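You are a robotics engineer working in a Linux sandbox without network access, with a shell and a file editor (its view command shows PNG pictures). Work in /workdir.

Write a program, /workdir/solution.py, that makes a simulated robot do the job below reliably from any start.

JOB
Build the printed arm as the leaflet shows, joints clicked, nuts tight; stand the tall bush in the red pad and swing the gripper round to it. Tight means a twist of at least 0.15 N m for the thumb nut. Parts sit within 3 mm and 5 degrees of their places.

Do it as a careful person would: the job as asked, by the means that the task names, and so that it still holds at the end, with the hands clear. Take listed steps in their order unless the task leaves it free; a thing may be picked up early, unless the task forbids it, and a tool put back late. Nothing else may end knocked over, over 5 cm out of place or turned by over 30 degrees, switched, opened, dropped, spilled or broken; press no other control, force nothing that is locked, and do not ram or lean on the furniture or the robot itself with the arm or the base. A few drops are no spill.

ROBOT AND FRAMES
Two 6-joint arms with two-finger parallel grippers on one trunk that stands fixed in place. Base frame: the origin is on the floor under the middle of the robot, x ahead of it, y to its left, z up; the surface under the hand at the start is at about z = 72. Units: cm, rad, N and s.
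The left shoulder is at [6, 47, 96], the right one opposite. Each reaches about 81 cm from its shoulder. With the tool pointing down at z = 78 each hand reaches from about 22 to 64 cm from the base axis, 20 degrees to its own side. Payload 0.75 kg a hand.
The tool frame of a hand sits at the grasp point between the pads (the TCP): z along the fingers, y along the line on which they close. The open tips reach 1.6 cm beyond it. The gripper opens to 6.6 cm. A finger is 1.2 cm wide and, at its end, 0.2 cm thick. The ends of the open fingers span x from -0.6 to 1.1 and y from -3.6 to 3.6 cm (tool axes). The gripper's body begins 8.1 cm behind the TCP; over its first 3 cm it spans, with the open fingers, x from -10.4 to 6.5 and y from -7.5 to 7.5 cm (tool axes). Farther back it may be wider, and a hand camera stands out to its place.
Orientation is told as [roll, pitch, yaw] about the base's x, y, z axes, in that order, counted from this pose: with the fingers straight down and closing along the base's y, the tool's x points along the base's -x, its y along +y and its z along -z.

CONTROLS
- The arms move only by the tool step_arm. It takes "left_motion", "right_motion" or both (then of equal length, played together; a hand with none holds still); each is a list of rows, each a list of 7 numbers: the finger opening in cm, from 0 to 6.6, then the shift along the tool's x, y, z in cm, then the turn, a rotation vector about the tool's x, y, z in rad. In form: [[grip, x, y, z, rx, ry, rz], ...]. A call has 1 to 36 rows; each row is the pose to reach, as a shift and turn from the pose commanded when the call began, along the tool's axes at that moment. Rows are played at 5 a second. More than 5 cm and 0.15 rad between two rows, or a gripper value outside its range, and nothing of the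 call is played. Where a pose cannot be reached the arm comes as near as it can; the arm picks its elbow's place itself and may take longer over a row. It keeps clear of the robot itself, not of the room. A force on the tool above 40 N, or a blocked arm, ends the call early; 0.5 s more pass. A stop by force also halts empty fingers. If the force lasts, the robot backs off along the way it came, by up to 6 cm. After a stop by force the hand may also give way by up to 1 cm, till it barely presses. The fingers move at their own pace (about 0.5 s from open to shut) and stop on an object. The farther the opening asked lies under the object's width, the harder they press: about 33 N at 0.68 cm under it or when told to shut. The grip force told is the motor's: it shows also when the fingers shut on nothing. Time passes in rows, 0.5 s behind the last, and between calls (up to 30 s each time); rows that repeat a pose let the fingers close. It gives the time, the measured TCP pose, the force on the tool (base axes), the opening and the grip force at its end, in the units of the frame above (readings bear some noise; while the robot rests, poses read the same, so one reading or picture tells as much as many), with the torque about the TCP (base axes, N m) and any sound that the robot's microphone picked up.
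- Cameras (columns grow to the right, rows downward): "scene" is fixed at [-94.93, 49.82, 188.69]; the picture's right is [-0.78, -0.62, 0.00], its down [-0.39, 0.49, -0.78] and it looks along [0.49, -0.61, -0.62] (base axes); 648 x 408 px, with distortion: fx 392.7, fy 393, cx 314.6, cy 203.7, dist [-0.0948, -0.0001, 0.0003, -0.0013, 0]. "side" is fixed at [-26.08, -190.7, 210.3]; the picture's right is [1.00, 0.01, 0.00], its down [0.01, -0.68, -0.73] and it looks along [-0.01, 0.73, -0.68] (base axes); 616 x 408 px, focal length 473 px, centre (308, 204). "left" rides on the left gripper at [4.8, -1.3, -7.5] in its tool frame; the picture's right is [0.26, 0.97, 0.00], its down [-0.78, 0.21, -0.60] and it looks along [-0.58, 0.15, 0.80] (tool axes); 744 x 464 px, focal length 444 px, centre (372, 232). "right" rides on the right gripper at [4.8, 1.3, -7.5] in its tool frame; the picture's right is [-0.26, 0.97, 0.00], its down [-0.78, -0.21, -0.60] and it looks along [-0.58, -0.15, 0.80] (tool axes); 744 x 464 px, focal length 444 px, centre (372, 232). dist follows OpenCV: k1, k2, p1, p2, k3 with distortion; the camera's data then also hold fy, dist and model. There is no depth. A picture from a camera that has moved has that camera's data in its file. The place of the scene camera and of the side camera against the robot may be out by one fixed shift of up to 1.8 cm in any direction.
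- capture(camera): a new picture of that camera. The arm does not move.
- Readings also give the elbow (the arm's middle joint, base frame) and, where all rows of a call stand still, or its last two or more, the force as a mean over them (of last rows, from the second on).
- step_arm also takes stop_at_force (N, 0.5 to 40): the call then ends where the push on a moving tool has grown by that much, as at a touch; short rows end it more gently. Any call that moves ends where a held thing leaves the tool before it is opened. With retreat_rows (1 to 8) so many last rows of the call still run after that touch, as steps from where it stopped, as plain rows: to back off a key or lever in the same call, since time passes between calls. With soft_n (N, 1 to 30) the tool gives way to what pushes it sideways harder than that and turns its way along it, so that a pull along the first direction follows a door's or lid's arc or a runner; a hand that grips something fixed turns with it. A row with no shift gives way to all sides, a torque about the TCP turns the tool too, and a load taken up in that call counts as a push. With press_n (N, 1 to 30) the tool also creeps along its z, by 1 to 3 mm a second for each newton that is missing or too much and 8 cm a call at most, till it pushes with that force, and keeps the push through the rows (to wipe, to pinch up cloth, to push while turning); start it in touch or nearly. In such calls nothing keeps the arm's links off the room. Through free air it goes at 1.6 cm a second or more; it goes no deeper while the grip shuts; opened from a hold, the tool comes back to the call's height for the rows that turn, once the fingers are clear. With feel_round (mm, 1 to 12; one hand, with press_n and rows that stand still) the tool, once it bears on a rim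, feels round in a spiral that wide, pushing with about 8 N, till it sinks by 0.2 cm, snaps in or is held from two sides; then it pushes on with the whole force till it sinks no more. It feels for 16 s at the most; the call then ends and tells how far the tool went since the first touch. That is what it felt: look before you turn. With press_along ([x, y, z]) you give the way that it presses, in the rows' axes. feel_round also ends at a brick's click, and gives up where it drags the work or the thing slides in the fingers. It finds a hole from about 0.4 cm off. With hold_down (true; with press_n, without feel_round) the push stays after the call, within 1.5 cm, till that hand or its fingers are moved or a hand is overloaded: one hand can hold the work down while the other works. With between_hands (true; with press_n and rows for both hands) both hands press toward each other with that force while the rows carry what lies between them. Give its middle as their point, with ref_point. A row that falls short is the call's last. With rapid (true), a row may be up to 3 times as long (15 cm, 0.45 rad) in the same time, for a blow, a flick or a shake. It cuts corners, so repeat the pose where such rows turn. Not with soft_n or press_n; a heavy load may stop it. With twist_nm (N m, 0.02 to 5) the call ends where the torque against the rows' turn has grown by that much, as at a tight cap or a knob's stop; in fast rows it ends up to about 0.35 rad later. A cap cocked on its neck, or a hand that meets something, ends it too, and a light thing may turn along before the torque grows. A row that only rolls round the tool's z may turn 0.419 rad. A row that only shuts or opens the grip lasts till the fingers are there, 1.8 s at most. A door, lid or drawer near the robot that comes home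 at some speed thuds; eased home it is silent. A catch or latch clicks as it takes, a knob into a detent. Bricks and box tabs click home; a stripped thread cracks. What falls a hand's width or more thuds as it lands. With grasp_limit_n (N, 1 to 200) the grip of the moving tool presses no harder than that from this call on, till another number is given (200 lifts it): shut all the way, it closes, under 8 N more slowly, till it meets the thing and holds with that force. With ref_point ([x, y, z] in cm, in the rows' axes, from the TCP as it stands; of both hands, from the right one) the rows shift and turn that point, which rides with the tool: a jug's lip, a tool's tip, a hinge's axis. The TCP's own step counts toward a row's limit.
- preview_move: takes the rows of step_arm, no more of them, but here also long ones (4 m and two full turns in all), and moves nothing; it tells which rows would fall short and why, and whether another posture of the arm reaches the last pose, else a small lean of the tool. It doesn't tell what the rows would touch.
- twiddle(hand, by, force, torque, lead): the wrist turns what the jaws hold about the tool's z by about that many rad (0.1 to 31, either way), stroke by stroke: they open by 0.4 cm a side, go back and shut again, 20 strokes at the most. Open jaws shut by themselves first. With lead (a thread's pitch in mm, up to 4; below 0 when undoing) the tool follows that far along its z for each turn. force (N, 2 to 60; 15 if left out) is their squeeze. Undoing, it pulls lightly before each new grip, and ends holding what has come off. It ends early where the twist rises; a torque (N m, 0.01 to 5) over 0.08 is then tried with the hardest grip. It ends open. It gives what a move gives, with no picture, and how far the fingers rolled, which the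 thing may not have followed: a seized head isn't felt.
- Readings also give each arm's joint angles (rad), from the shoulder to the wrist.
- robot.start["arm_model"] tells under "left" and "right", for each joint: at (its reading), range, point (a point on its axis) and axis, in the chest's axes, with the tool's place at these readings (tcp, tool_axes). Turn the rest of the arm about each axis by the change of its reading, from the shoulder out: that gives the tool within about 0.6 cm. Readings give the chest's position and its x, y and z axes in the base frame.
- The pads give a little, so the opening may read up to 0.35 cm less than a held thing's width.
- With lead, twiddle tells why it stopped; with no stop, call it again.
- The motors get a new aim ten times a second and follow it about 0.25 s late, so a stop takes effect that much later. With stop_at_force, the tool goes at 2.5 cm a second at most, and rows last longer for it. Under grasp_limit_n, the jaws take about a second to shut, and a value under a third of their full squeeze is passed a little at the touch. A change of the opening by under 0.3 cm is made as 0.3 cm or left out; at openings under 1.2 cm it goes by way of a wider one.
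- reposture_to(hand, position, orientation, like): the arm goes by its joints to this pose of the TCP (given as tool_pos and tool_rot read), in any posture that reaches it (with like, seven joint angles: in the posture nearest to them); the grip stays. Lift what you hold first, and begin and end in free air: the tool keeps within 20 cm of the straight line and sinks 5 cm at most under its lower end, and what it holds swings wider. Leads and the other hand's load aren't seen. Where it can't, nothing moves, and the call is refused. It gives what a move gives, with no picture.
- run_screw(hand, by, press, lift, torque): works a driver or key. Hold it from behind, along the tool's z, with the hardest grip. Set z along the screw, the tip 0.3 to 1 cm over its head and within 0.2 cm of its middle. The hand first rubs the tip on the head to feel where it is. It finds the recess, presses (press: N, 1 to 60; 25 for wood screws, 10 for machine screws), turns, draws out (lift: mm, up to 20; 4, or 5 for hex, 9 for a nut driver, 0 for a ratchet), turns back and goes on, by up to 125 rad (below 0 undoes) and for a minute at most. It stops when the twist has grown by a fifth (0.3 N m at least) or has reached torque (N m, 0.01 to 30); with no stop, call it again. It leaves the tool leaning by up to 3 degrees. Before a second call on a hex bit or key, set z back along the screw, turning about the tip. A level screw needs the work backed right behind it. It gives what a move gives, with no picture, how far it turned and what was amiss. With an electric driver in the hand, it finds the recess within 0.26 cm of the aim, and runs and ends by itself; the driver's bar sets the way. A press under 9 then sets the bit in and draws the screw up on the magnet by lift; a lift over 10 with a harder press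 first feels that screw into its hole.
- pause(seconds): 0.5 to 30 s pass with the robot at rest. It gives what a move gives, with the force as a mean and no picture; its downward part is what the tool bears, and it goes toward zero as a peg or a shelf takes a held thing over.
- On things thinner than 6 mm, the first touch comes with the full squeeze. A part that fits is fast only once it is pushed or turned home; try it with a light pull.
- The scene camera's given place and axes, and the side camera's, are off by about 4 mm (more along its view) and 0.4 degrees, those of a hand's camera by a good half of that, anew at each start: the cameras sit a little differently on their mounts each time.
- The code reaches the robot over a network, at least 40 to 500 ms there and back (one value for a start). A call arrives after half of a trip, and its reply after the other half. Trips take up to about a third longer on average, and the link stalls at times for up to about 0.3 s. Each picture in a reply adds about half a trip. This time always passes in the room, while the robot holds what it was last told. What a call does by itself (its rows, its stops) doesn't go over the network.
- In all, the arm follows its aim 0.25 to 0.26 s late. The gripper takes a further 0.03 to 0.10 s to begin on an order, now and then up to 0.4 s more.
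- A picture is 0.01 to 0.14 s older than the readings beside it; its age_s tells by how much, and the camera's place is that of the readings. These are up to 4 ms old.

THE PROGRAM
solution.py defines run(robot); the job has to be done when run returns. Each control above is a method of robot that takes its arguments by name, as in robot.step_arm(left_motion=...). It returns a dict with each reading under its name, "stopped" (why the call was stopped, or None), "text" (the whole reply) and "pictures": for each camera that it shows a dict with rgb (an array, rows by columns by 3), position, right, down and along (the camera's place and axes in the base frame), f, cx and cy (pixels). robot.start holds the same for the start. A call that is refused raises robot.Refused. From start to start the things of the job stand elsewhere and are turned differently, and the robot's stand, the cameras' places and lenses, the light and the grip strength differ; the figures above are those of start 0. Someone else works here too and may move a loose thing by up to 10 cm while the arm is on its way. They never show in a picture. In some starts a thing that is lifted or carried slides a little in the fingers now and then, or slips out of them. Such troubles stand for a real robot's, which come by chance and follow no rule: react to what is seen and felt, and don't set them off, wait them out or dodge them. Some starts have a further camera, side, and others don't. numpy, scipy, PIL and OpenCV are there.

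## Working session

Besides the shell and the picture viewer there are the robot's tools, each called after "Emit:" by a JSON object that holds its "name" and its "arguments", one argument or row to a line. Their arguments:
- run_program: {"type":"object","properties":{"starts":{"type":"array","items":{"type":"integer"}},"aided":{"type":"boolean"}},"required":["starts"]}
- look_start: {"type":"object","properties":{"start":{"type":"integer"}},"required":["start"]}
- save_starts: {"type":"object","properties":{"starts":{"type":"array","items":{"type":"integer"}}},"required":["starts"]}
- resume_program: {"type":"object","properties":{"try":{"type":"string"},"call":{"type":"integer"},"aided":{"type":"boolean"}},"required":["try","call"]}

Start 0 reads:
t: 0.0
left_tool_pos: [32.55, 13.76, 101.4]
left_tool_rot: [0.014, 0.009, -0.002]
left_force: [-0.7, -0.1, -0.3]
left_moment: [-0.01, 0.06, 0.0]
left_grip_width: 6.59
left_grasp_force: 0.1
left_joint angles: [0.897, 0.243, 0.0, 1.407, -0.002, 1.51, 0.894]
left_elbow: [14.1, 36.92, 123.7]
right_tool_pos: [36.87, -19.5, 102.65]
right_tool_rot: [-0.011, 0.012, 0.003]
right_force: [-0.3, -0.7, 0.3]
right_moment: [0.04, 0.0, 0.01]
right_grip_width: 6.59
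right_grasp_force: 0.0
right_joint angles: [0.728, 0.197, 0.0, 1.429, 0.002, 1.532, 0.724]
right_elbow: [14.72, -39.2, 124.3]
chest position: [0.0, -0.0, 96.01]
chest axes: [[1.0, 0.0, 0.0], [0.0, 1.0, 0.0], [0.0, 0.0, 1.0]]
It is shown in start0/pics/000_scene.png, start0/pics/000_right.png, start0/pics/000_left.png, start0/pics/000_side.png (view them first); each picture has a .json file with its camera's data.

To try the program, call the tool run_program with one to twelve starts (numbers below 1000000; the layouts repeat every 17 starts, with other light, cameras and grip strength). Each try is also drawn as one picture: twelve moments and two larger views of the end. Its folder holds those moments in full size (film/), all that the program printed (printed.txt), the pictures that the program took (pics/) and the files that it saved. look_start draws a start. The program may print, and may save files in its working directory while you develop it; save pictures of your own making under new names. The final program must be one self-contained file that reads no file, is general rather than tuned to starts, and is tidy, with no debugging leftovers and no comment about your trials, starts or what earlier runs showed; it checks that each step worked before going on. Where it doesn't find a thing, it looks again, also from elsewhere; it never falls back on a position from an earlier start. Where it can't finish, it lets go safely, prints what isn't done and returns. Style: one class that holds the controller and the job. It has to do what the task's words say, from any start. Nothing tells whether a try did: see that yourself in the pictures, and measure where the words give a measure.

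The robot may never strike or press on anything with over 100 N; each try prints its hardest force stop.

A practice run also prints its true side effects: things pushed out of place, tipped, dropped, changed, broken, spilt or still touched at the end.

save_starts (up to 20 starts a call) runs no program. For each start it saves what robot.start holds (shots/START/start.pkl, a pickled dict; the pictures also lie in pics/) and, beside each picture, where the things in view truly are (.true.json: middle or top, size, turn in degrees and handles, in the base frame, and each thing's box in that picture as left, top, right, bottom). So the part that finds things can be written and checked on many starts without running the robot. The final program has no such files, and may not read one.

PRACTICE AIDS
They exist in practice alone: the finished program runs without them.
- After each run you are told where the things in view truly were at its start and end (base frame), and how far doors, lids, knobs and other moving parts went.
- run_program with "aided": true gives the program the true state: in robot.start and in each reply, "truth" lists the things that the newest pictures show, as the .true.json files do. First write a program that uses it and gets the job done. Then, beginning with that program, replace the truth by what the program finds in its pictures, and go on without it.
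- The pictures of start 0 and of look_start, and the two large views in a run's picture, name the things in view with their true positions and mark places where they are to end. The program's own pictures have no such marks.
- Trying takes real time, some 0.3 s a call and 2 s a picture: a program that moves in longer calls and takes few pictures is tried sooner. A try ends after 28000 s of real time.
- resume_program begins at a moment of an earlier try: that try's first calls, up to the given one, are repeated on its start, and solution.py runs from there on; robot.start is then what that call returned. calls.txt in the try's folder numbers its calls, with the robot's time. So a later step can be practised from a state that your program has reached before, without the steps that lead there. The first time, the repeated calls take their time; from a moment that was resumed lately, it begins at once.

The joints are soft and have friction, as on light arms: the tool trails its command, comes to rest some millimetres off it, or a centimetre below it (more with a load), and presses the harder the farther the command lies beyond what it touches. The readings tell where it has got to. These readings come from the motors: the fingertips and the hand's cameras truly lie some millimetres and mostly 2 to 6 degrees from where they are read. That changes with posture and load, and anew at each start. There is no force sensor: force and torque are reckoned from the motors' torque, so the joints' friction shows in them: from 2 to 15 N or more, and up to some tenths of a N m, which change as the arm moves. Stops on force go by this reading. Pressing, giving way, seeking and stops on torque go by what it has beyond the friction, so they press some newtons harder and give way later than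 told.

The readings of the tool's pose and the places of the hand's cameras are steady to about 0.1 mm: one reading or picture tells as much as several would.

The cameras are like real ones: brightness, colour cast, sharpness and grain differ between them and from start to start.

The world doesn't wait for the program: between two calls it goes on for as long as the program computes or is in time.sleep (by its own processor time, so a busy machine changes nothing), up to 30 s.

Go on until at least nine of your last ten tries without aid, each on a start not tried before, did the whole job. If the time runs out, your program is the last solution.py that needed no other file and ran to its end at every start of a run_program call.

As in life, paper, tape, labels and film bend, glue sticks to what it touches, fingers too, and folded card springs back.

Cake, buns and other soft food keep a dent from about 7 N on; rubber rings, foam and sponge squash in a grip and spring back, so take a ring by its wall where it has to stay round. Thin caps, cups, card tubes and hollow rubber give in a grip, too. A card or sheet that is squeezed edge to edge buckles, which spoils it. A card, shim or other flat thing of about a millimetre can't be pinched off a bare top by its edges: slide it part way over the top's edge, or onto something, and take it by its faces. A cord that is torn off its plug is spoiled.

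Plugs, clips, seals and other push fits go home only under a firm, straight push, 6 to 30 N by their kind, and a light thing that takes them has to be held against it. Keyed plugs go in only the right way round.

```bash
cd /workdir; ls -laR . | head -100; nproc; free -g; python3 -c "import cv2,scipy,numpy,sys;print(sys.version,cv2.__version__,scipy.__version__,numpy.__version__)"
```

```text
.:
total 16
drwxr-xr-x  4 agent agent 4096 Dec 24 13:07 .
drwxr-xr-x 22 root  root  4096 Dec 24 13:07 ..
drwxr-xr-x  2 agent agent 4096 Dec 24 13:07 pics
drwxr-xr-x  3 agent agent 4096 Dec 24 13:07 start0

./pics:
total 8
drwxr-xr-x 2 agent agent 4096 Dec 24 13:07 .
drwxr-xr-x 4 agent agent 4096 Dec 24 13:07 ..

./start0:
total 12
drwxr-xr-x 3 agent agent 4096 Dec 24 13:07 .
drwxr-xr-x 4 agent agent 4096 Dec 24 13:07 ..
drwxr-xr-x 2 agent agent 4096 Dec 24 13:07 pics

./start0/pics:
total 1780
drwxr-xr-x 2 agent agent   4096 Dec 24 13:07 .
drwxr-xr-x 3 agent agent   4096 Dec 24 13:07 ..
-rw-r--r-- 1 agent agent    196 Jan  1  1970 000_left.json
-rw-r--r-- 1 agent agent 500815 Jan  1  1970 000_left.png
-rw-r--r-- 1 agent agent    198 Jan  1  1970 000_right.json
-rw-r--r-- 1 agent agent 473013 Jan  1  1970 000_right.png
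-rw-r--r-- 1 agent agent    277 Jan  1  1970 000_scene.json
-rw-r--r-- 1 agent agent 413337 Jan  1  1970 000_scene.png
-rw-r--r-- 1 agent agent    195 Jan  1  1970 000_side.json
-rw-r--r-- 1 agent agent 402180 Jan  1  1970 000_side.png
2
               total        used        free      shared  buff/cache   available
Mem:               3           0           3           0           0           3
Swap:              0           0           0
3.13.15 (main, Aug  5 2026, 12:25:43) [GCC 15.3.0] 4.12.0 1.16.1 2.3.5
```

View /workdir/start0/pics/000_scene.png

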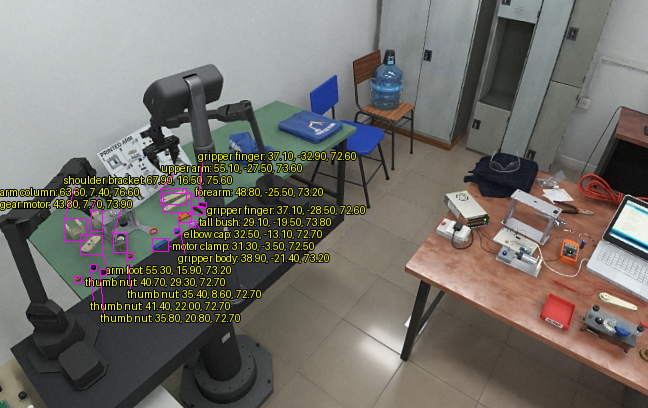

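View /workdir/start0/pics/000_right.png

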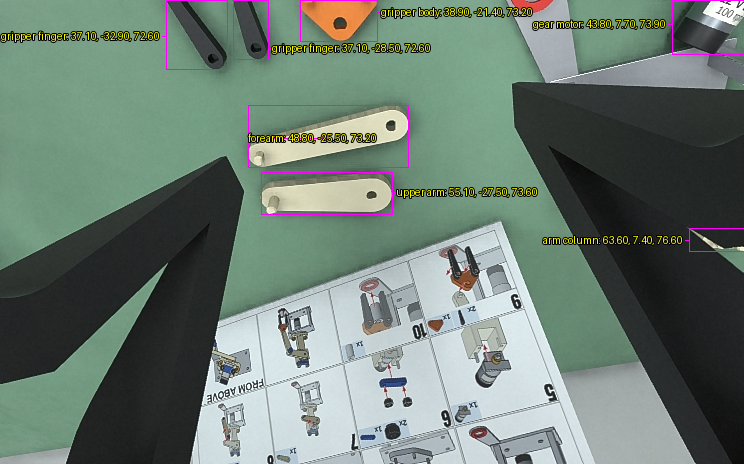

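View /workdir/start0/pics/000_left.png

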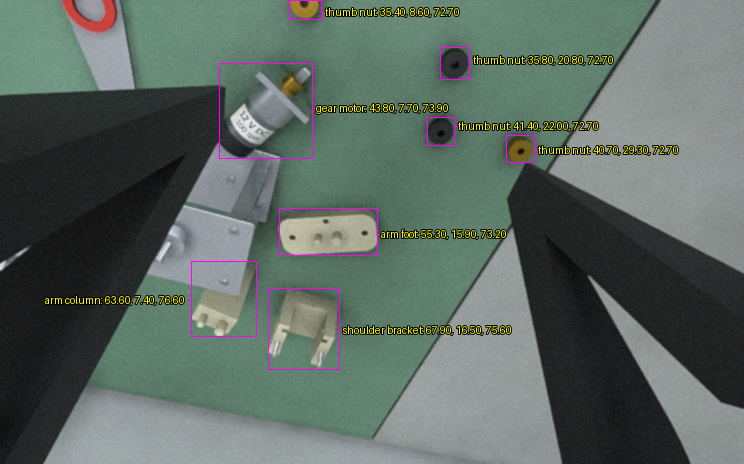

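View /workdir/start0/pics/000_side.png

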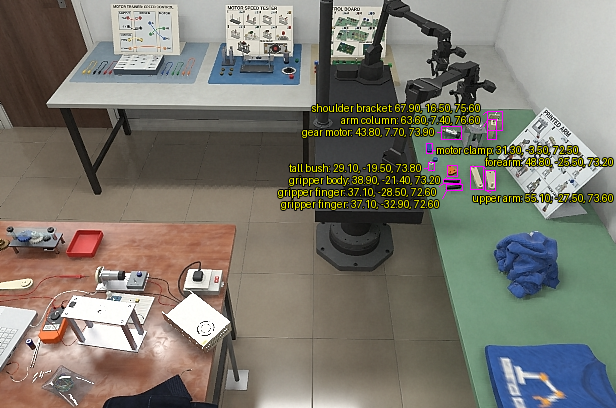

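Emit:
{"name": "save_starts", "arguments": {
  "starts": [0,1,2,3,4,5,6,7,8,9,10,11,12,13,14,15,16]
}}

```text
shots/0: start.pkl, pics/000_scene.true.json, pics/000_right.true.json, pics/000_left.true.json, pics/000_side.true.json
shots/1: start.pkl, pics/000_scene.true.json, pics/000_right.true.json, pics/000_left.true.json, pics/000_side.true.json
shots/2: start.pkl, pics/000_scene.true.json, pics/000_right.true.json, pics/000_left.true.json, pics/000_side.true.json
shots/3: start.pkl, pics/000_scene.true.json, pics/000_right.true.json, pics/000_left.true.json, pics/000_side.true.json
shots/4: start.pkl, pics/000_scene.true.json, pics/000_right.true.json, pics/000_left.true.json, pics/000_side.true.json
shots/5: start.pkl, pics/000_scene.true.json, pics/000_right.true.json, pics/000_left.true.json, pics/000_side.true.json
shots/6: start.pkl, pics/000_scene.true.json, pics/000_right.true.json, pics/000_left.true.json, pics/000_side.true.json
shots/7: start.pkl, pics/000_scene.true.json, pics/000_right.true.json, pics/000_left.true.json, pics/000_side.true.json
shots/8: start.pkl, pics/000_scene.true.json, pics/000_right.true.json, pics/000_left.true.json, pics/000_side.true.json
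shots/9: start.pkl, pics/000_scene.true.json, pics/000_right.true.json, pics/000_left.true.json, pics/000_side.true.json
shots/10: start.pkl, pics/000_scene.true.json, pics/000_right.true.json, pics/000_left.true.json, pics/000_side.true.json
shots/11: start.pkl, pics/000_scene.true.json, pics/000_right.true.json, pics/000_left.true.json, pics/000_side.true.json
shots/12: start.pkl, pics/000_scene.true.json, pics/000_right.true.json, pics/000_left.true.json, pics/000_side.true.json
shots/13: start.pkl, pics/000_scene.true.json, pics/000_right.true.json, pics/000_left.true.json, pics/000_side.true.json
shots/14: start.pkl, pics/000_scene.true.json, pics/000_right.true.json, pics/000_left.true.json, pics/000_side.true.json
shots/15: start.pkl, pics/000_scene.true.json, pics/000_right.true.json, pics/000_left.true.json, pics/000_side.true.json
shots/16: start.pkl, pics/000_scene.true.json, pics/000_right.true.json, pics/000_left.true.json, pics/000_side.true.json
```

```bash
cd /workdir; cat start0/pics/*.json; ls -R shots | head -40; cat shots/0/pics/*scene*.true.json
```

```text
{"position": [27.86, 12.42, 108.79], "right": [-0.2547, 0.9668, 0.0154], "down": [0.7817, 0.1965, 0.5918], "along": [0.5692, 0.1628, -0.8059], "f": 444.2, "cx": 372.0, "cy": 232.0, "age_s": 0.034}{"position": [32.18, -18.16, 110.19], "right": [0.2519, 0.9676, -0.0134], "down": [0.7843, -0.1961, 0.5886], "along": [0.5669, -0.1587, -0.8083], "f": 444.2, "cx": 372.0, "cy": 232.0, "age_s": 0.02}{"position": [-94.93, 49.82, 188.69], "right": [-0.7842, -0.6206, 0.0], "down": [-0.3866, 0.4885, -0.7822], "along": [0.4854, -0.6134, -0.623], "f": 392.7, "cx": 314.6, "cy": 203.7, "fy": 393.0, "dist": [-0.0948, -0.0001, 0.0003, -0.0013, 0], "model": "radial", "age_s": 0.027}{"position": [-26.08, -190.7, 210.3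], "right": [0.9999, 0.0109, 0.0], "down": [0.0074, -0.6817, -0.7316], "along": [-0.008, 0.7316, -0.6817], "f": 472.8, "cx": 308.0, "cy": 204.0, "age_s": 0.051}shots:
0
1
10
11
12
13
14
15
16
2
3
4
5
6
7
8
9

shots/0:
pics
start.pkl

shots/0/pics:
000_left.json
000_left.png
000_left.true.json
000_right.json
000_right.png
000_right.true.json
000_scene.json
000_scene.png
000_scene.true.json
000_side.json
000_side.png
000_side.true.json

shots/1:
pics
start.pkl
{"time_s": 0.0, "things": [{"name": "arm foot", "centre": [55.3, 15.9, 73.2], "size": [9.7, 4.5, 2.5], "yaw": -66.0, "tilt": 0, "foot_top_z": [72.0, 74.5], "box": [80, 235, 102, 254]}, {"name": "gear motor", "centre": [43.8, 7.7, 73.9], "size": [5.0, 3.7, 9.6], "yaw": -120.0, "tilt": 89, "foot_top_z": [71.8, 75.9], "box": [113, 233, 127, 252]}, {"name": "motor clamp", "centre": [31.3, -3.5, 72.5], "size": [6.8, 2.2, 1.0], "yaw": -93.0, "tilt": 0, "foot_top_z": [72.0, 73.0], "box": [152, 238, 168, 251]}, {"name": "tall bush", "centre": [29.1, -19.5, 73.8], "size": [2.1, 2.1, 3.6], "yaw": -100.0, "tilt": 0, "foot_top_z": [72.0, 75.6], "box": [189, 221, 195, 227]}, {"name": "arm column", "centre": [63.6, 7.4, 76.6], "size": [3.8, 2.4, 9.3], "yaw": -106.0, "tilt": 0, "foot_top_z": [72.0, 81.3], "box": [91, 210, 102, 231]}, {"name": "shoulder bracket", "centre": [67.9, 16.5, 75.6], "size": [6.2, 5.2, 7.3], "yaw": -92.0, "tilt": 0, "foot_top_z": [72.0, 79.3], "box": [64, 218, 86, 241]}, {"name": "upper arm", "centre": [55.1, -27.5, 73.6], "size": [12.9, 5.4, 3.3], "yaw": -90.0, "tilt": 0, "foot_top_z": [72.0, 75.3], "box": [161, 188, 186, 204]}, {"name": "forearm", "centre": [48.8, -25.5, 73.2], "size": [5.2, 14.9, 2.4], "yaw": -12.0, "tilt": 0, "foot_top_z": [72.0, 74.4], "box": [163, 193, 191, 212]}, {"name": "elbow cap",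 "centre": [32.5, -13.1, 72.7], "size": [2.4, 2.4, 1.4], "yaw": -96.0, "tilt": 0, "foot_top_z": [72.0, 73.4], "box": [174, 228, 180, 234]}, {"name": "gripper body", "centre": [38.9, -21.4, 73.2], "size": [5.8, 4.2, 2.4], "yaw": -101.0, "tilt": 0, "foot_top_z": [72.0, 74.4], "box": [178, 212, 191, 222]}, {"name": "gripper finger", "centre": [37.1, -28.5, 72.6], "size": [1.6, 7.2, 1.2], "yaw": -93.0, "tilt": 0, "foot_top_z": [72.0, 73.2], "box": [192, 206, 203, 214]}, {"name": "gripper finger", "centre": [37.1, -32.9, 72.6], "size": [1.6, 7.2, 1.2], "yaw": -78.0, "tilt": 0, "foot_top_z": [72.0, 73.2], "box": [198, 202, 206, 207]}, {"name": "thumb nut", "centre": [40.7, 29.3, 72.7], "size": [2.2, 2.2, 1.4], "yaw": 143.0, "tilt": 0, "foot_top_z": [72.0, 73.4], "box": [74, 276, 81, 282]}, {"name": "thumb nut", "centre": [35.4, 8.6, 72.7], "size": [2.2, 2.2, 1.4], "yaw": -177.0, "tilt": 0, "foot_top_z": [72.0, 73.4], "box": [127, 253, 133, 259]}, {"name": "thumb nut", "centre": [41.4, 22.0, 72.7], "size": [2.2, 2.2, 1.4], "yaw": -163.0, "tilt": 0, "foot_top_z": [72.0, 73.4], "box": [90, 264, 96, 270]}, {"name": "thumb nut", "centre": [35.8, 20.8, 72.7], "size": [2.2, 2.2, 1.4], "yaw": -177.0, "tilt": 0, "foot_top_z": [72.0, 73.4], "box": [100, 269, 106, 275]}]}
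```

```bash
cd /workdir; python3 -c "
import pickle,pprint
s=pickle.load(open('shots/0/start.pkl','rb'))
for k,v in s.items():
    if k=='pictures':
        for c,p in v.items(): print(c,{a:(b if a!='rgb' else b.shape) for a,b in p.items()})
    else: print(k,':',v)
"; cat shots/0/pics/000_right.true.json; echo; cat shots/0/pics/000_left.true.json; echo; cat shots/0/pics/000_side.true.json; ls shots/0/pics pics
```

```text
stopped : None
text : t: 0.0
left_tool_pos: [32.55, 13.76, 101.4]
left_tool_rot: [0.014, 0.009, -0.002]
left_force: [-0.7, -0.1, -0.3]
left_moment: [-0.01, 0.06, 0.0]
left_grip_width: 6.59
left_grasp_force: 0.1
left_joint angles: [0.897, 0.243, 0.0, 1.407, -0.002, 1.51, 0.894]
left_elbow: [14.1, 36.92, 123.7]
right_tool_pos: [36.87, -19.5, 102.65]
right_tool_rot: [-0.011, 0.012, 0.003]
right_force: [-0.3, -0.7, 0.3]
right_moment: [0.04, 0.0, 0.01]
right_grip_width: 6.59
right_grasp_force: 0.0
right_joint angles: [0.728, 0.197, 0.0, 1.429, 0.002, 1.532, 0.724]
right_elbow: [14.72, -39.2, 124.3]
chest position: [0.0, -0.0, 96.01]
chest axes: [[1.0, 0.0, 0.0], [0.0, 1.0, 0.0], [0.0, 0.0, 1.0]]
t : 0.0
left_tool_pos : [32.55, 13.76, 101.4]
left_tool_rot : [0.014, 0.009, -0.002]
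left_force : [-0.7, -0.1, -0.3]
left_moment : [-0.01, 0.06, 0.0]
left_grip_width : 6.59
left_grasp_force : 0.1
left_joint angles : [0.897, 0.243, 0.0, 1.407, -0.002, 1.51, 0.894]
left_elbow : [14.1, 36.92, 123.7]
right_tool_pos : [36.87, -19.5, 102.65]
right_tool_rot : [-0.011, 0.012, 0.003]
right_force : [-0.3, -0.7, 0.3]
right_moment : [0.04, 0.0, 0.01]
right_grip_width : 6.59
right_grasp_force : 0.0
right_joint angles : [0.728, 0.197, 0.0, 1.429, 0.002, 1.532, 0.724]
right_elbow : [14.72, -39.2, 124.3]
chest position : [0.0, -0.0, 96.01]
chest axes : [[1.0, 0.0, 0.0], [0.0, 1.0, 0.0], [0.0, 0.0, 1.0]]
scene {'position': array([-94.93,  49.82, 188.69]), 'right': array([-0.7842, -0.6206,  0.    ]), 'down': array([-0.3866,  0.4885, -0.7822]), 'along': array([ 0.4854, -0.6134, -0.623 ]), 'f': 392.7, 'cx': 314.6, 'cy': 203.7, 'fy': 393.0, 'dist': array([-0.0948, -0.0001,  0.0003, -0.0013,  0.    ]), 'model': 'radial', 'age_s': 0.027, 'rgb': (408, 648, 3)}
right {'position': array([ 32.18, -18.16, 110.19]), 'right': array([ 0.2519,  0.9676, -0.0134]), 'down': array([ 0.7843, -0.1961,  0.5886]), 'along': array([ 0.5669, -0.1587, -0.8083]), 'f': 444.2, 'cx': 372.0, 'cy': 232.0, 'age_s': 0.02, 'rgb': (464, 744, 3)}
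left {'position': array([ 27.86,  12.42, 108.79]), 'right': array([-0.2547,  0.9668,  0.0154]), 'down': array([0.7817, 0.1965, 0.5918]), 'along': array([ 0.5692,  0.1628, -0.8059]), 'f': 444.2, 'cx': 372.0, 'cy': 232.0, 'age_s': 0.034, 'rgb': (464, 744, 3)}
side {'position': array([ -26.08, -190.7 ,  210.3 ]), 'right': array([0.9999, 0.0109, 0.    ]), 'down': array([ 0.0074, -0.6817, -0.7316]), 'along': array([-0.008 ,  0.7316, -0.6817]), 'f': 472.8, 'cx': 308.0, 'cy': 204.0, 'age_s': 0.051, 'rgb': (408, 616, 3)}
arm_model : {'left': {'at': [0.8971, 0.24225, 0.0, 1.40674, -0.00087, 1.50919, 0.89378], 'range': [[-3.05433, 3.05433], [-1.81514, 1.22173], [0.0, 0.0], [0.03491, 3.10669], [-3.05433, 3.05433], [-1.8326, 2.19911], [-3.05433, 3.05433]], 'point': [[6.0, 47.0, -4.8], [6.0, 47.0, 0.0], [6.0, 47.0, 0.0], [14.1, 36.86, 27.7], [26.54, 21.28, 26.14], [32.76, 13.49, 25.35], [32.65, 13.63, 14.88]], 'axis': [[0.0, 0.0, -1.0], [0.7815, 0.6239, 0.0], [0.0, 0.0, 0.0], [0.7815, 0.6239, 0.0], [-0.622, 0.7791, 0.0781], [0.7816, 0.6238, 0.0009], [0.0096, -0.0136, 0.9999]], 'slides': [False, False, False, False, False, False, False], 'tcp': [32.57, 13.76, 5.38], 'tool_axes': [[-1.0, 0.0026, 0.0089], [0.0027, 0.9999, 0.0135], [-0.0088, 0.0136, -0.9999]]}, 'right': {'at': [0.7271, 0.1967, 0.0, 1.4289, 0.00122, 1.53222, 0.72344], 'range': [[-3.05433, 3.05433], [-1.81514, 1.22173], [0.0, 0.0], [0.03491, 3.10669], [-3.05433, 3.05433], [-1.8326, 2.19911], [-3.05433, 3.05433]], 'point': [[6.0, -47.0, -4.81], [6.0, -47.0, 0.0], [6.0, -47.0, 0.0], [14.75, -39.22, 28.26], [29.67, -25.95, 27.16], [37.13, -19.31, 26.61], [36.99, -19.42, 16.14]], 'axis': [[0.0, 0.0, 1.0], [-0.6647, 0.7471, 0.0], [0.0, 0.0, 0.0], [-0.6647, 0.7471, 0.0], [0.746, 0.6637, -0.0549], [-0.6646, 0.7472, 0.0012], [-0.013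, -0.01, -0.9999]], 'slides': [False, False, False, False, False, False, False], 'tcp': [36.87, -19.51, 6.64], 'tool_axes': [[-0.9999, -0.0027, 0.0122], [-0.0028, 0.9999, -0.01], [-0.0122, -0.01, -0.9999]]}}
{"time_s": 0.0, "things": [{"name": "arm foot", "centre": [55.3, 15.9, 73.2], "size": [9.7, 4.5, 2.5], "yaw": -66.0, "tilt": 0, "foot_top_z": [72.0, 74.5]}, {"name": "gear motor", "centre": [43.8, 7.7, 73.9], "size": [5.0, 3.7, 9.6], "yaw": -120.0, "tilt": 89, "foot_top_z": [71.8, 75.9], "box": [672, 0, 744, 54]}, {"name": "motor clamp", "centre": [31.3, -3.5, 72.5], "size": [6.8, 2.2, 1.0], "yaw": -93.0, "tilt": 0, "foot_top_z": [72.0, 73.0]}, {"name": "tall bush", "centre": [29.1, -19.5, 73.8], "size": [2.1, 2.1, 3.6], "yaw": -100.0, "tilt": 0, "foot_top_z": [72.0, 75.6]}, {"name": "arm column", "centre": [63.6, 7.4, 76.6], "size": [3.8, 2.4, 9.3], "yaw": -106.0, "tilt": 0, "foot_top_z": [72.0, 81.3], "box": [689, 228, 744, 251]}, {"name": "shoulder bracket", "centre": [67.9, 16.5, 75.6], "size": [6.2, 5.2, 7.3], "yaw": -92.0, "tilt": 0, "foot_top_z": [72.0, 79.3]}, {"name": "upper arm", "centre": [55.1, -27.5, 73.6], "size": [12.9, 5.4, 3.3], "yaw": -90.0, "tilt": 0, "foot_top_z": [72.0, 75.3], "box": [261, 172, 392, 214]}, {"name": "forearm", "centre": [48.8, -25.5, 73.2], "size": [5.2, 14.9, 2.4], "yaw": -12.0, "tilt": 0, "foot_top_z": [72.0, 74.4], "box": [248, 105, 408, 167]}, {"name": "elbow cap", "centre": [32.5, -13.1, 72.7], "size": [2.4, 2.4, 1.4], "yaw": -96.0, "tilt": 0, "foot_top_z": [72.0, 73.4]}, {"name": "gripper body", "centre": [38.9, -21.4, 73.2], "size": [5.8, 4.2, 2.4], "yaw": -101.0, "tilt": 0, "foot_top_z": [72.0, 74.4], "box": [300, 0, 377, 41]}, {"name": "gripper finger", "centre": [37.1, -28.5, 72.6], "size": [1.6, 7.2, 1.2], "yaw": -93.0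, "tilt": 0, "foot_top_z": [72.0, 73.2], "box": [233, 0, 268, 59]}, {"name": "gripper finger", "centre": [37.1, -32.9, 72.6], "size": [1.6, 7.2, 1.2], "yaw": -78.0, "tilt": 0, "foot_top_z": [72.0, 73.2], "box": [166, 0, 227, 69]}, {"name": "thumb nut", "centre": [40.7, 29.3, 72.7], "size": [2.2, 2.2, 1.4], "yaw": 143.0, "tilt": 0, "foot_top_z": [72.0, 73.4]}, {"name": "thumb nut", "centre": [35.4, 8.6, 72.7], "size": [2.2, 2.2, 1.4], "yaw": -177.0, "tilt": 0, "foot_top_z": [72.0, 73.4]}, {"name": "thumb nut", "centre": [41.4, 22.0, 72.7], "size": [2.2, 2.2, 1.4], "yaw": -163.0, "tilt": 0, "foot_top_z": [72.0, 73.4]}, {"name": "thumb nut", "centre": [35.8, 20.8, 72.7], "size": [2.2, 2.2, 1.4], "yaw": -177.0, "tilt": 0, "foot_top_z": [72.0, 73.4]}]}
{"time_s": 0.0, "things": [{"name": "arm foot", "centre": [55.3, 15.9, 73.2], "size": [9.7, 4.5, 2.5], "yaw": -66.0, "tilt": 0, "foot_top_z": [72.0, 74.5], "box": [279, 208, 377, 255]}, {"name": "gear motor", "centre": [43.8, 7.7, 73.9], "size": [5.0, 3.7, 9.6], "yaw": -120.0, "tilt": 89, "foot_top_z": [71.8, 75.9], "box": [219, 63, 312, 158]}, {"name": "motor clamp", "centre": [31.3, -3.5, 72.5], "size": [6.8, 2.2, 1.0], "yaw": -93.0, "tilt": 0, "foot_top_z": [72.0, 73.0]}, {"name": "tall bush", "centre": [29.1, -19.5, 73.8], "size": [2.1, 2.1, 3.6], "yaw": -100.0, "tilt": 0, "foot_top_z": [72.0, 75.6]}, {"name": "arm column", "centre": [63.6, 7.4, 76.6], "size": [3.8, 2.4, 9.3], "yaw": -106.0, "tilt": 0, "foot_top_z": [72.0, 81.3], "box": [191, 261, 256, 336]}, {"name": "shoulder bracket", "centre": [67.9, 16.5, 75.6], "size": [6.2, 5.2, 7.3], "yaw": -92.0, "tilt": 0, "foot_top_z": [72.0, 79.3], "box": [268, 288, 339, 369]}, {"name": "upper arm", "centre": [55.1, -27.5, 73.6], "size": [12.9, 5.4, 3.3], "yaw": -90.0, "tilt": 0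, "foot_top_z": [72.0, 75.3]}, {"name": "forearm", "centre": [48.8, -25.5, 73.2], "size": [5.2, 14.9, 2.4], "yaw": -12.0, "tilt": 0, "foot_top_z": [72.0, 74.4]}, {"name": "elbow cap", "centre": [32.5, -13.1, 72.7], "size": [2.4, 2.4, 1.4], "yaw": -96.0, "tilt": 0, "foot_top_z": [72.0, 73.4]}, {"name": "gripper body", "centre": [38.9, -21.4, 73.2], "size": [5.8, 4.2, 2.4], "yaw": -101.0, "tilt": 0, "foot_top_z": [72.0, 74.4]}, {"name": "gripper finger", "centre": [37.1, -28.5, 72.6], "size": [1.6, 7.2, 1.2], "yaw": -93.0, "tilt": 0, "foot_top_z": [72.0, 73.2]}, {"name": "gripper finger", "centre": [37.1, -32.9, 72.6], "size": [1.6, 7.2, 1.2], "yaw": -78.0, "tilt": 0, "foot_top_z": [72.0, 73.2]}, {"name": "thumb nut", "centre": [40.7, 29.3, 72.7], "size": [2.2, 2.2, 1.4], "yaw": 143.0, "tilt": 0, "foot_top_z": [72.0, 73.4], "box": [506, 135, 534, 162]}, {"name": "thumb nut", "centre": [35.4, 8.6, 72.7], "size": [2.2, 2.2, 1.4], "yaw": -177.0, "tilt": 0, "foot_top_z": [72.0, 73.4], "box": [289, 0, 321, 19]}, {"name": "thumb nut", "centre": [41.4, 22.0, 72.7], "size": [2.2, 2.2, 1.4], "yaw": -163.0, "tilt": 0, "foot_top_z": [72.0, 73.4], "box": [427, 117, 454, 145]}, {"name": "thumb nut", "centre": [35.8, 20.8, 72.7], "size": [2.2, 2.2, 1.4], "yaw": -177.0, "tilt": 0, "foot_top_z": [72.0, 73.4], "box": [440, 47, 469, 79]}]}
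{"time_s": 0.0, "things": [{"name": "arm foot", "centre": [55.3, 15.9, 73.2], "size": [9.7, 4.5, 2.5], "yaw": -66.0, "tilt": 0, "foot_top_z": [72.0, 74.5]}, {"name": "gear motor", "centre": [43.8, 7.7, 73.9], "size": [5.0, 3.7, 9.6], "yaw": -120.0, "tilt": 89, "foot_top_z": [71.8, 75.9], "box": [441, 126, 461, 139]}, {"name": "motor clamp", "centre": [31.3, -3.5, 72.5], "size": [6.8, 2.2, 1.0], "yaw": -93.0, "tilt": 0, "foot_top_z": [72.0, 73.0], "box": [426, 143, 432, 153]}, {"name": "tall bush", "centre": [29.1, -19.5, 73.8], "size": [2.1, 2.1, 3.6], "yaw": -100.0, "tilt": 0, "foot_top_z": [72.0, 75.6], "box": [428, 162, 434, 170]}, {"name": "arm column", "centre": [63.6, 7.4, 76.6], "size": [3.8, 2.4, 9.3], "yaw": -106.0, "tilt": 0, "foot_top_z": [72.0, 81.3], "box": [487, 119, 496, 139]}, {"name": "shoulder bracket", "centre": [67.9, 16.5, 75.6], "size": [6.2, 5.2, 7.3], "yaw": -92.0, "tilt": 0, "foot_top_z": [72.0, 79.3], "box": [487, 111, 502, 130]}, {"name": "upper arm", "centre": [55.1, -27.5, 73.6], "size": [12.9, 5.4, 3.3], "yaw": -90.0, "tilt": 0, "foot_top_z": [72.0, 75.3], "box": [485, 170, 495, 190]}, {"name": "forearm", "centre": [48.8, -25.5, 73.2], "size": [5.2, 14.9, 2.4], "yaw": -12.0, "tilt": 0, "foot_top_z": [72.0, 74.4], "box": [470, 166, 483, 189]}, {"name": "elbow cap", "centre": [32.5, -13.1, 72.7], "size": [2.4, 2.4, 1.4], "yaw": -96.0, "tilt": 0, "foot_top_z": [72.0, 73.4]}, {"name": "gripper body", "centre": [38.9, -21.4, 73.2], "size": [5.8, 4.2, 2.4], "yaw": -101.0, "tilt": 0, "foot_top_z": [72.0, 74.4], "box": [447, 165, 457, 176]}, {"name": "gripper finger", "centre": [37.1, -28.5, 72.6], "size": [1.6, 7.2, 1.2], "yaw": -93.0, "tilt": 0, "foot_top_z": [72.0, 73.2], "box": [443, 179, 460, 183]}, {"name": "gripper finger", "centre": [37.1, -32.9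, 72.6], "size": [1.6, 7.2, 1.2], "yaw": -78.0, "tilt": 0, "foot_top_z": [72.0, 73.2], "box": [446, 184, 462, 190]}, {"name": "thumb nut", "centre": [40.7, 29.3, 72.7], "size": [2.2, 2.2, 1.4], "yaw": 143.0, "tilt": 0, "foot_top_z": [72.0, 73.4]}, {"name": "thumb nut", "centre": [35.4, 8.6, 72.7], "size": [2.2, 2.2, 1.4], "yaw": -177.0, "tilt": 0, "foot_top_z": [72.0, 73.4]}, {"name": "thumb nut", "centre": [41.4, 22.0, 72.7], "size": [2.2, 2.2, 1.4], "yaw": -163.0, "tilt": 0, "foot_top_z": [72.0, 73.4]}, {"name": "thumb nut", "centre": [35.8, 20.8, 72.7], "size": [2.2, 2.2, 1.4], "yaw": -177.0, "tilt": 0, "foot_top_z": [72.0, 73.4]}]}pics:

shots/0/pics:
000_left.json
000_left.png
000_left.true.json
000_right.json
000_right.png
000_right.true.json
000_scene.json
000_scene.png
000_scene.true.json
000_side.json
000_side.png
000_side.true.json
```

```bash
cd /workdir; mkdir -p v; cat > mont.py <<'E'
import sys,cv2,numpy as np
def mont(ims,cols,out=None,scale=1.0):
    ims=[cv2.imread(i) if isinstance(i,str) else i for i in ims]
    if scale!=1: ims=[cv2.resize(i,None,fx=scale,fy=scale,interpolation=cv2.INTER_CUBIC if scale>1 else cv2.INTER_AREA) for i in ims]
    h=max(i.shape[0] for i in ims);w=max(i.shape[1] for i in ims)
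    rows=(len(ims)+cols-1)//cols
    M=np.zeros((rows*h,cols*w,3),np.uint8)
    for k,i in enumerate(ims):
        if i.ndim==2:i=cv2.cvtColor(i,cv2.COLOR_GRAY2BGR)
        M[k//cols*h:k//cols*h+i.shape[0],k%cols*w:k%cols*w+i.shape[1]]=i
    if out: cv2.imwrite(out,M)
    return M
if __name__=='__main__':
    mont(sys.argv[4:],int(sys.argv[2]),sys.argv[1],float(sys.argv[3]))
E
python3 mont.py v/a.png 2 1 shots/{1,2,3}/pics/000_{right,left}.png; python3 mont.py v/b.png 2 1 shots/{1,2,3}/pics/000_{scene,side}.png
```

```text
(no output)
```

View /workdir/v/a.png

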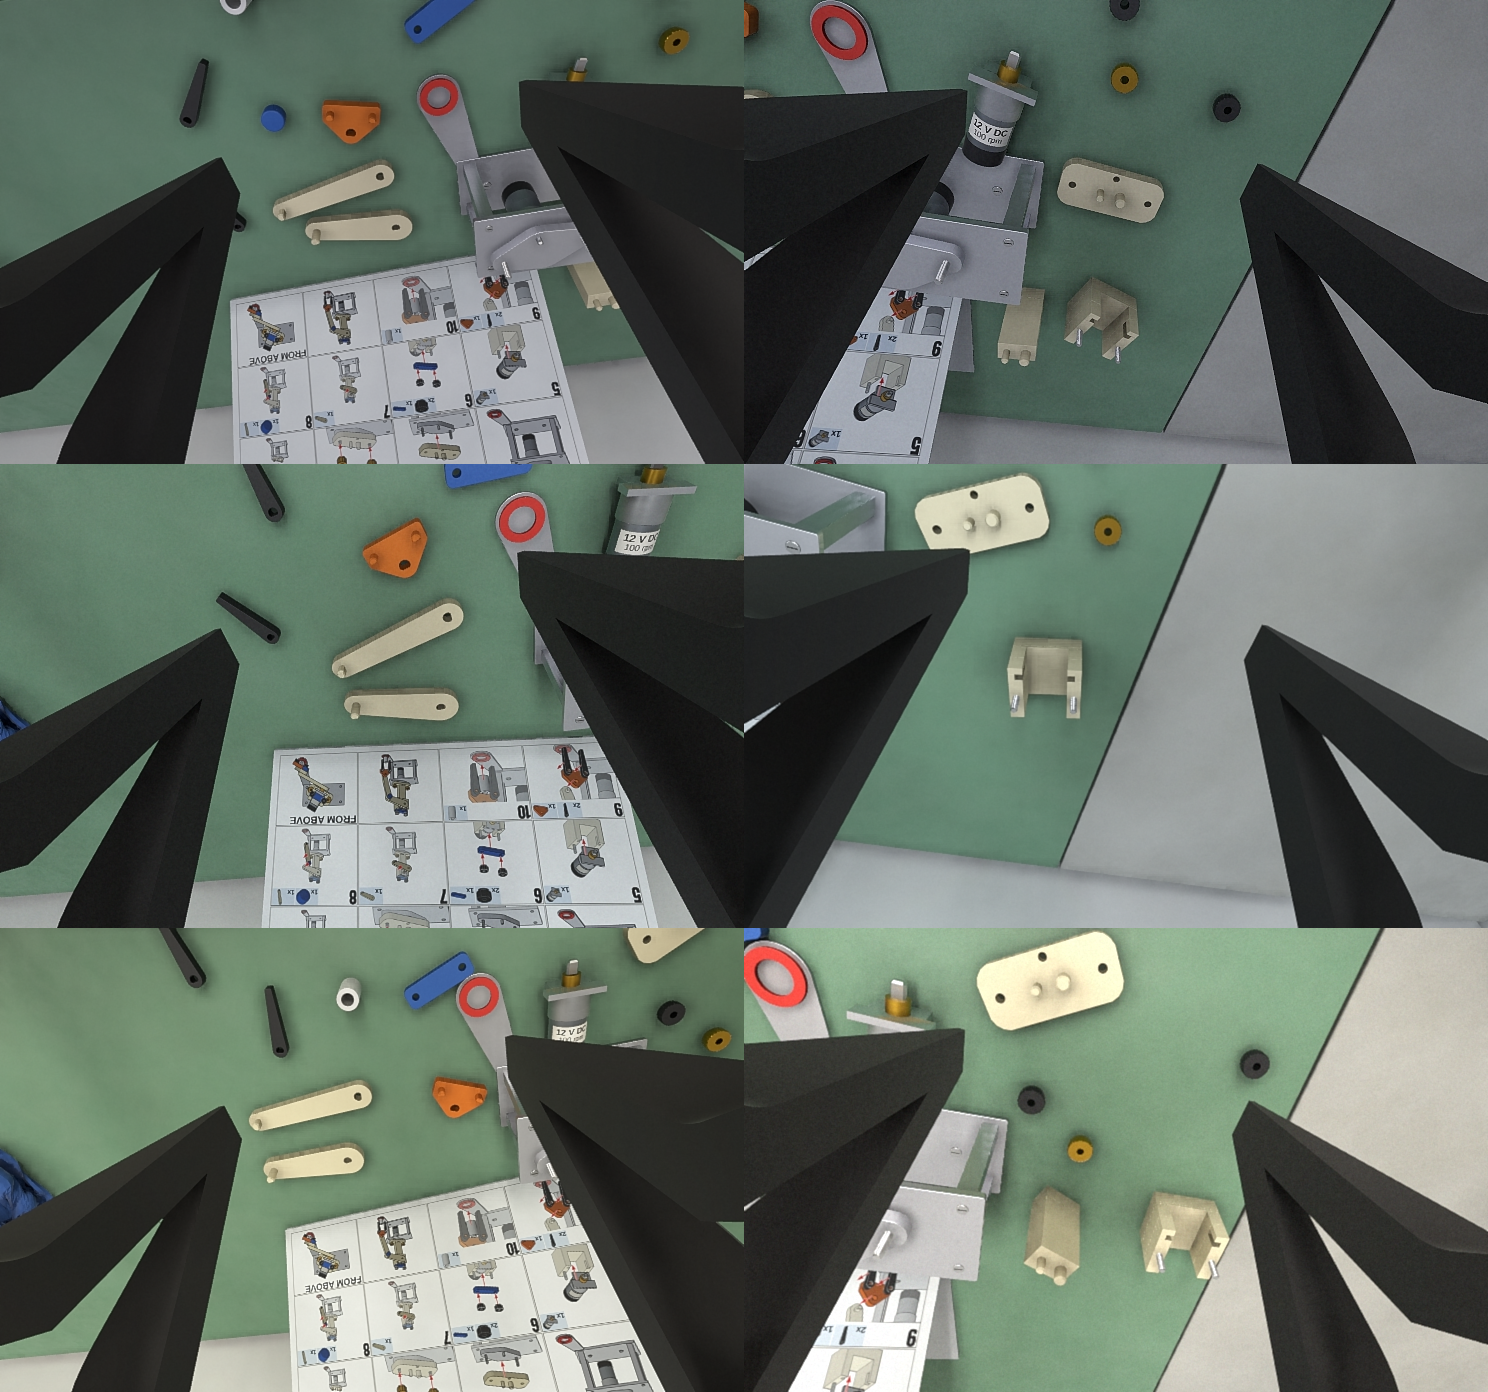

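View /workdir/v/b.png

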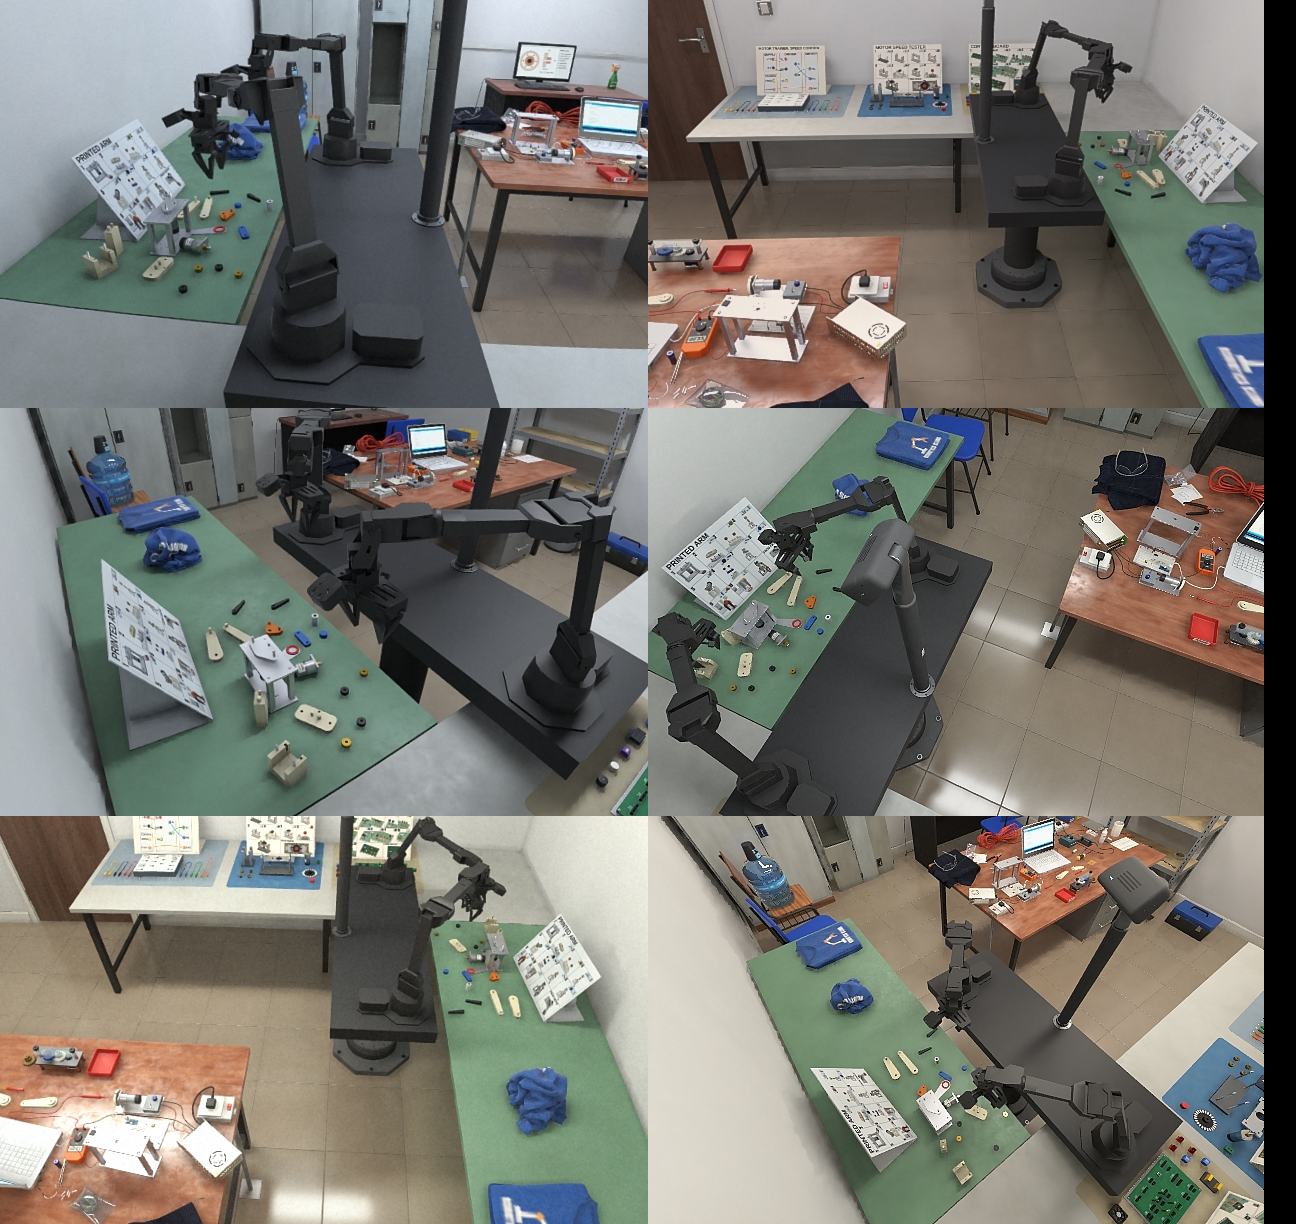

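```bash
cd /workdir; python3 -c "
import json,pickle,numpy as np
from collections import defaultdict
D=defaultdict(list)
for s in range(17):
    T=json.load(open(f'shots/{s}/pics/000_scene.true.json'))['things']
    st=pickle.load(open(f'shots/{s}/start.pkl','rb'))
    print(s,st['left_tool_pos'],st['right_tool_pos'],st['chest position'],st['arm_model']['left']['point'][1],[ (c,p['rgb'].shape,p['f'],'dist' in p) for c,p in st['pictures'].items() if c in('left','right')], len(T))
    for t in T: D[t['name']].append((s,*t['centre'],t['yaw'],t['tilt'],*t['size']))
for k,v in D.items():
    print(k); 
    print('  '+' | '.join('%d: %.0f,%.0f,%.1f y%.0f t%d'%x[:6] for x in v)); print('   ',set(x[6:] for x in v))
"

```

```text
0 [32.55, 13.76, 101.4] [36.87, -19.5, 102.65] [0.0, -0.0, 96.01] [6.0, 47.0, 0.0] [('right', (464, 744, 3), 444.2, False), ('left', (464, 744, 3), 444.2, False)] 16
1 [33.07, 12.43, 100.83] [26.31, -11.86, 107.71] [-0.0, 0.01, 96.01] [6.0, 47.0, 0.0] [('right', (464, 744, 3), 444.2, False), ('left', (464, 744, 3), 444.2, False)] 16
2 [41.17, 23.04, 101.59] [31.33, -16.26, 105.41] [0.0, -0.0, 95.99] [6.0, 47.0, 0.0] [('right', (464, 744, 3), 444.2, False), ('left', (464, 744, 3), 444.2, False)] 16
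3 [34.33, 7.46, 97.73] [30.52, -17.84, 109.71] [-0.0, -0.01, 96.01] [6.0, 47.0, 0.0] [('right', (464, 744, 3), 444.2, False), ('left', (464, 744, 3), 444.2, False)] 16Traceback (most recent call last):
  File "<string>", line 9, in <module>
    for t in T: D[t['name']].append((s,*t['centre'],t['yaw'],t['tilt'],*t['size']))
                                                    ~^^^^^^^
KeyError: 'yaw'
```

Emit:
{"name": "look_start", "arguments": {
  "start": 2
}}

```text
t: 0.0
left_tool_pos: [41.17, 23.04, 101.59]
left_tool_rot: [0.01, 0.012, -0.003]
left_force: [0.0, -0.1, 1.0]
left_moment: [-0.02, 0.05, 0.02]
left_grip_width: 6.6
left_grasp_force: 0.0
left_joint angles: [0.599, 0.241, 0.0, 1.401, 0.0, 1.515, 0.593]
left_elbow: [16.69, 39.7, 123.69]
right_tool_pos: [31.33, -16.26, 105.41]
right_tool_rot: [-0.013, 0.009, 0.001]
right_force: [-0.5, 0.3, -0.3]
right_moment: [0.03, -0.03, -0.01]
right_grip_width: 6.6
right_grasp_force: 0.0
right_joint angles: [0.881, 0.143, 0.0, 1.41, 0.0, 1.604, 0.878]
right_elbow: [12.49, -39.08, 124.8]
chest position: [0.0, -0.0, 95.99]
chest axes: [[1.0, -0.0004, 0.0], [0.0004, 1.0, 0.0], [0.0, 0.0, 1.0]]
pictures: runs/002_start2/pics/000_scene.png, runs/002_start2/pics/000_right.png, runs/002_start2/pics/000_left.png, runs/002_start2/pics/000_side.png
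```

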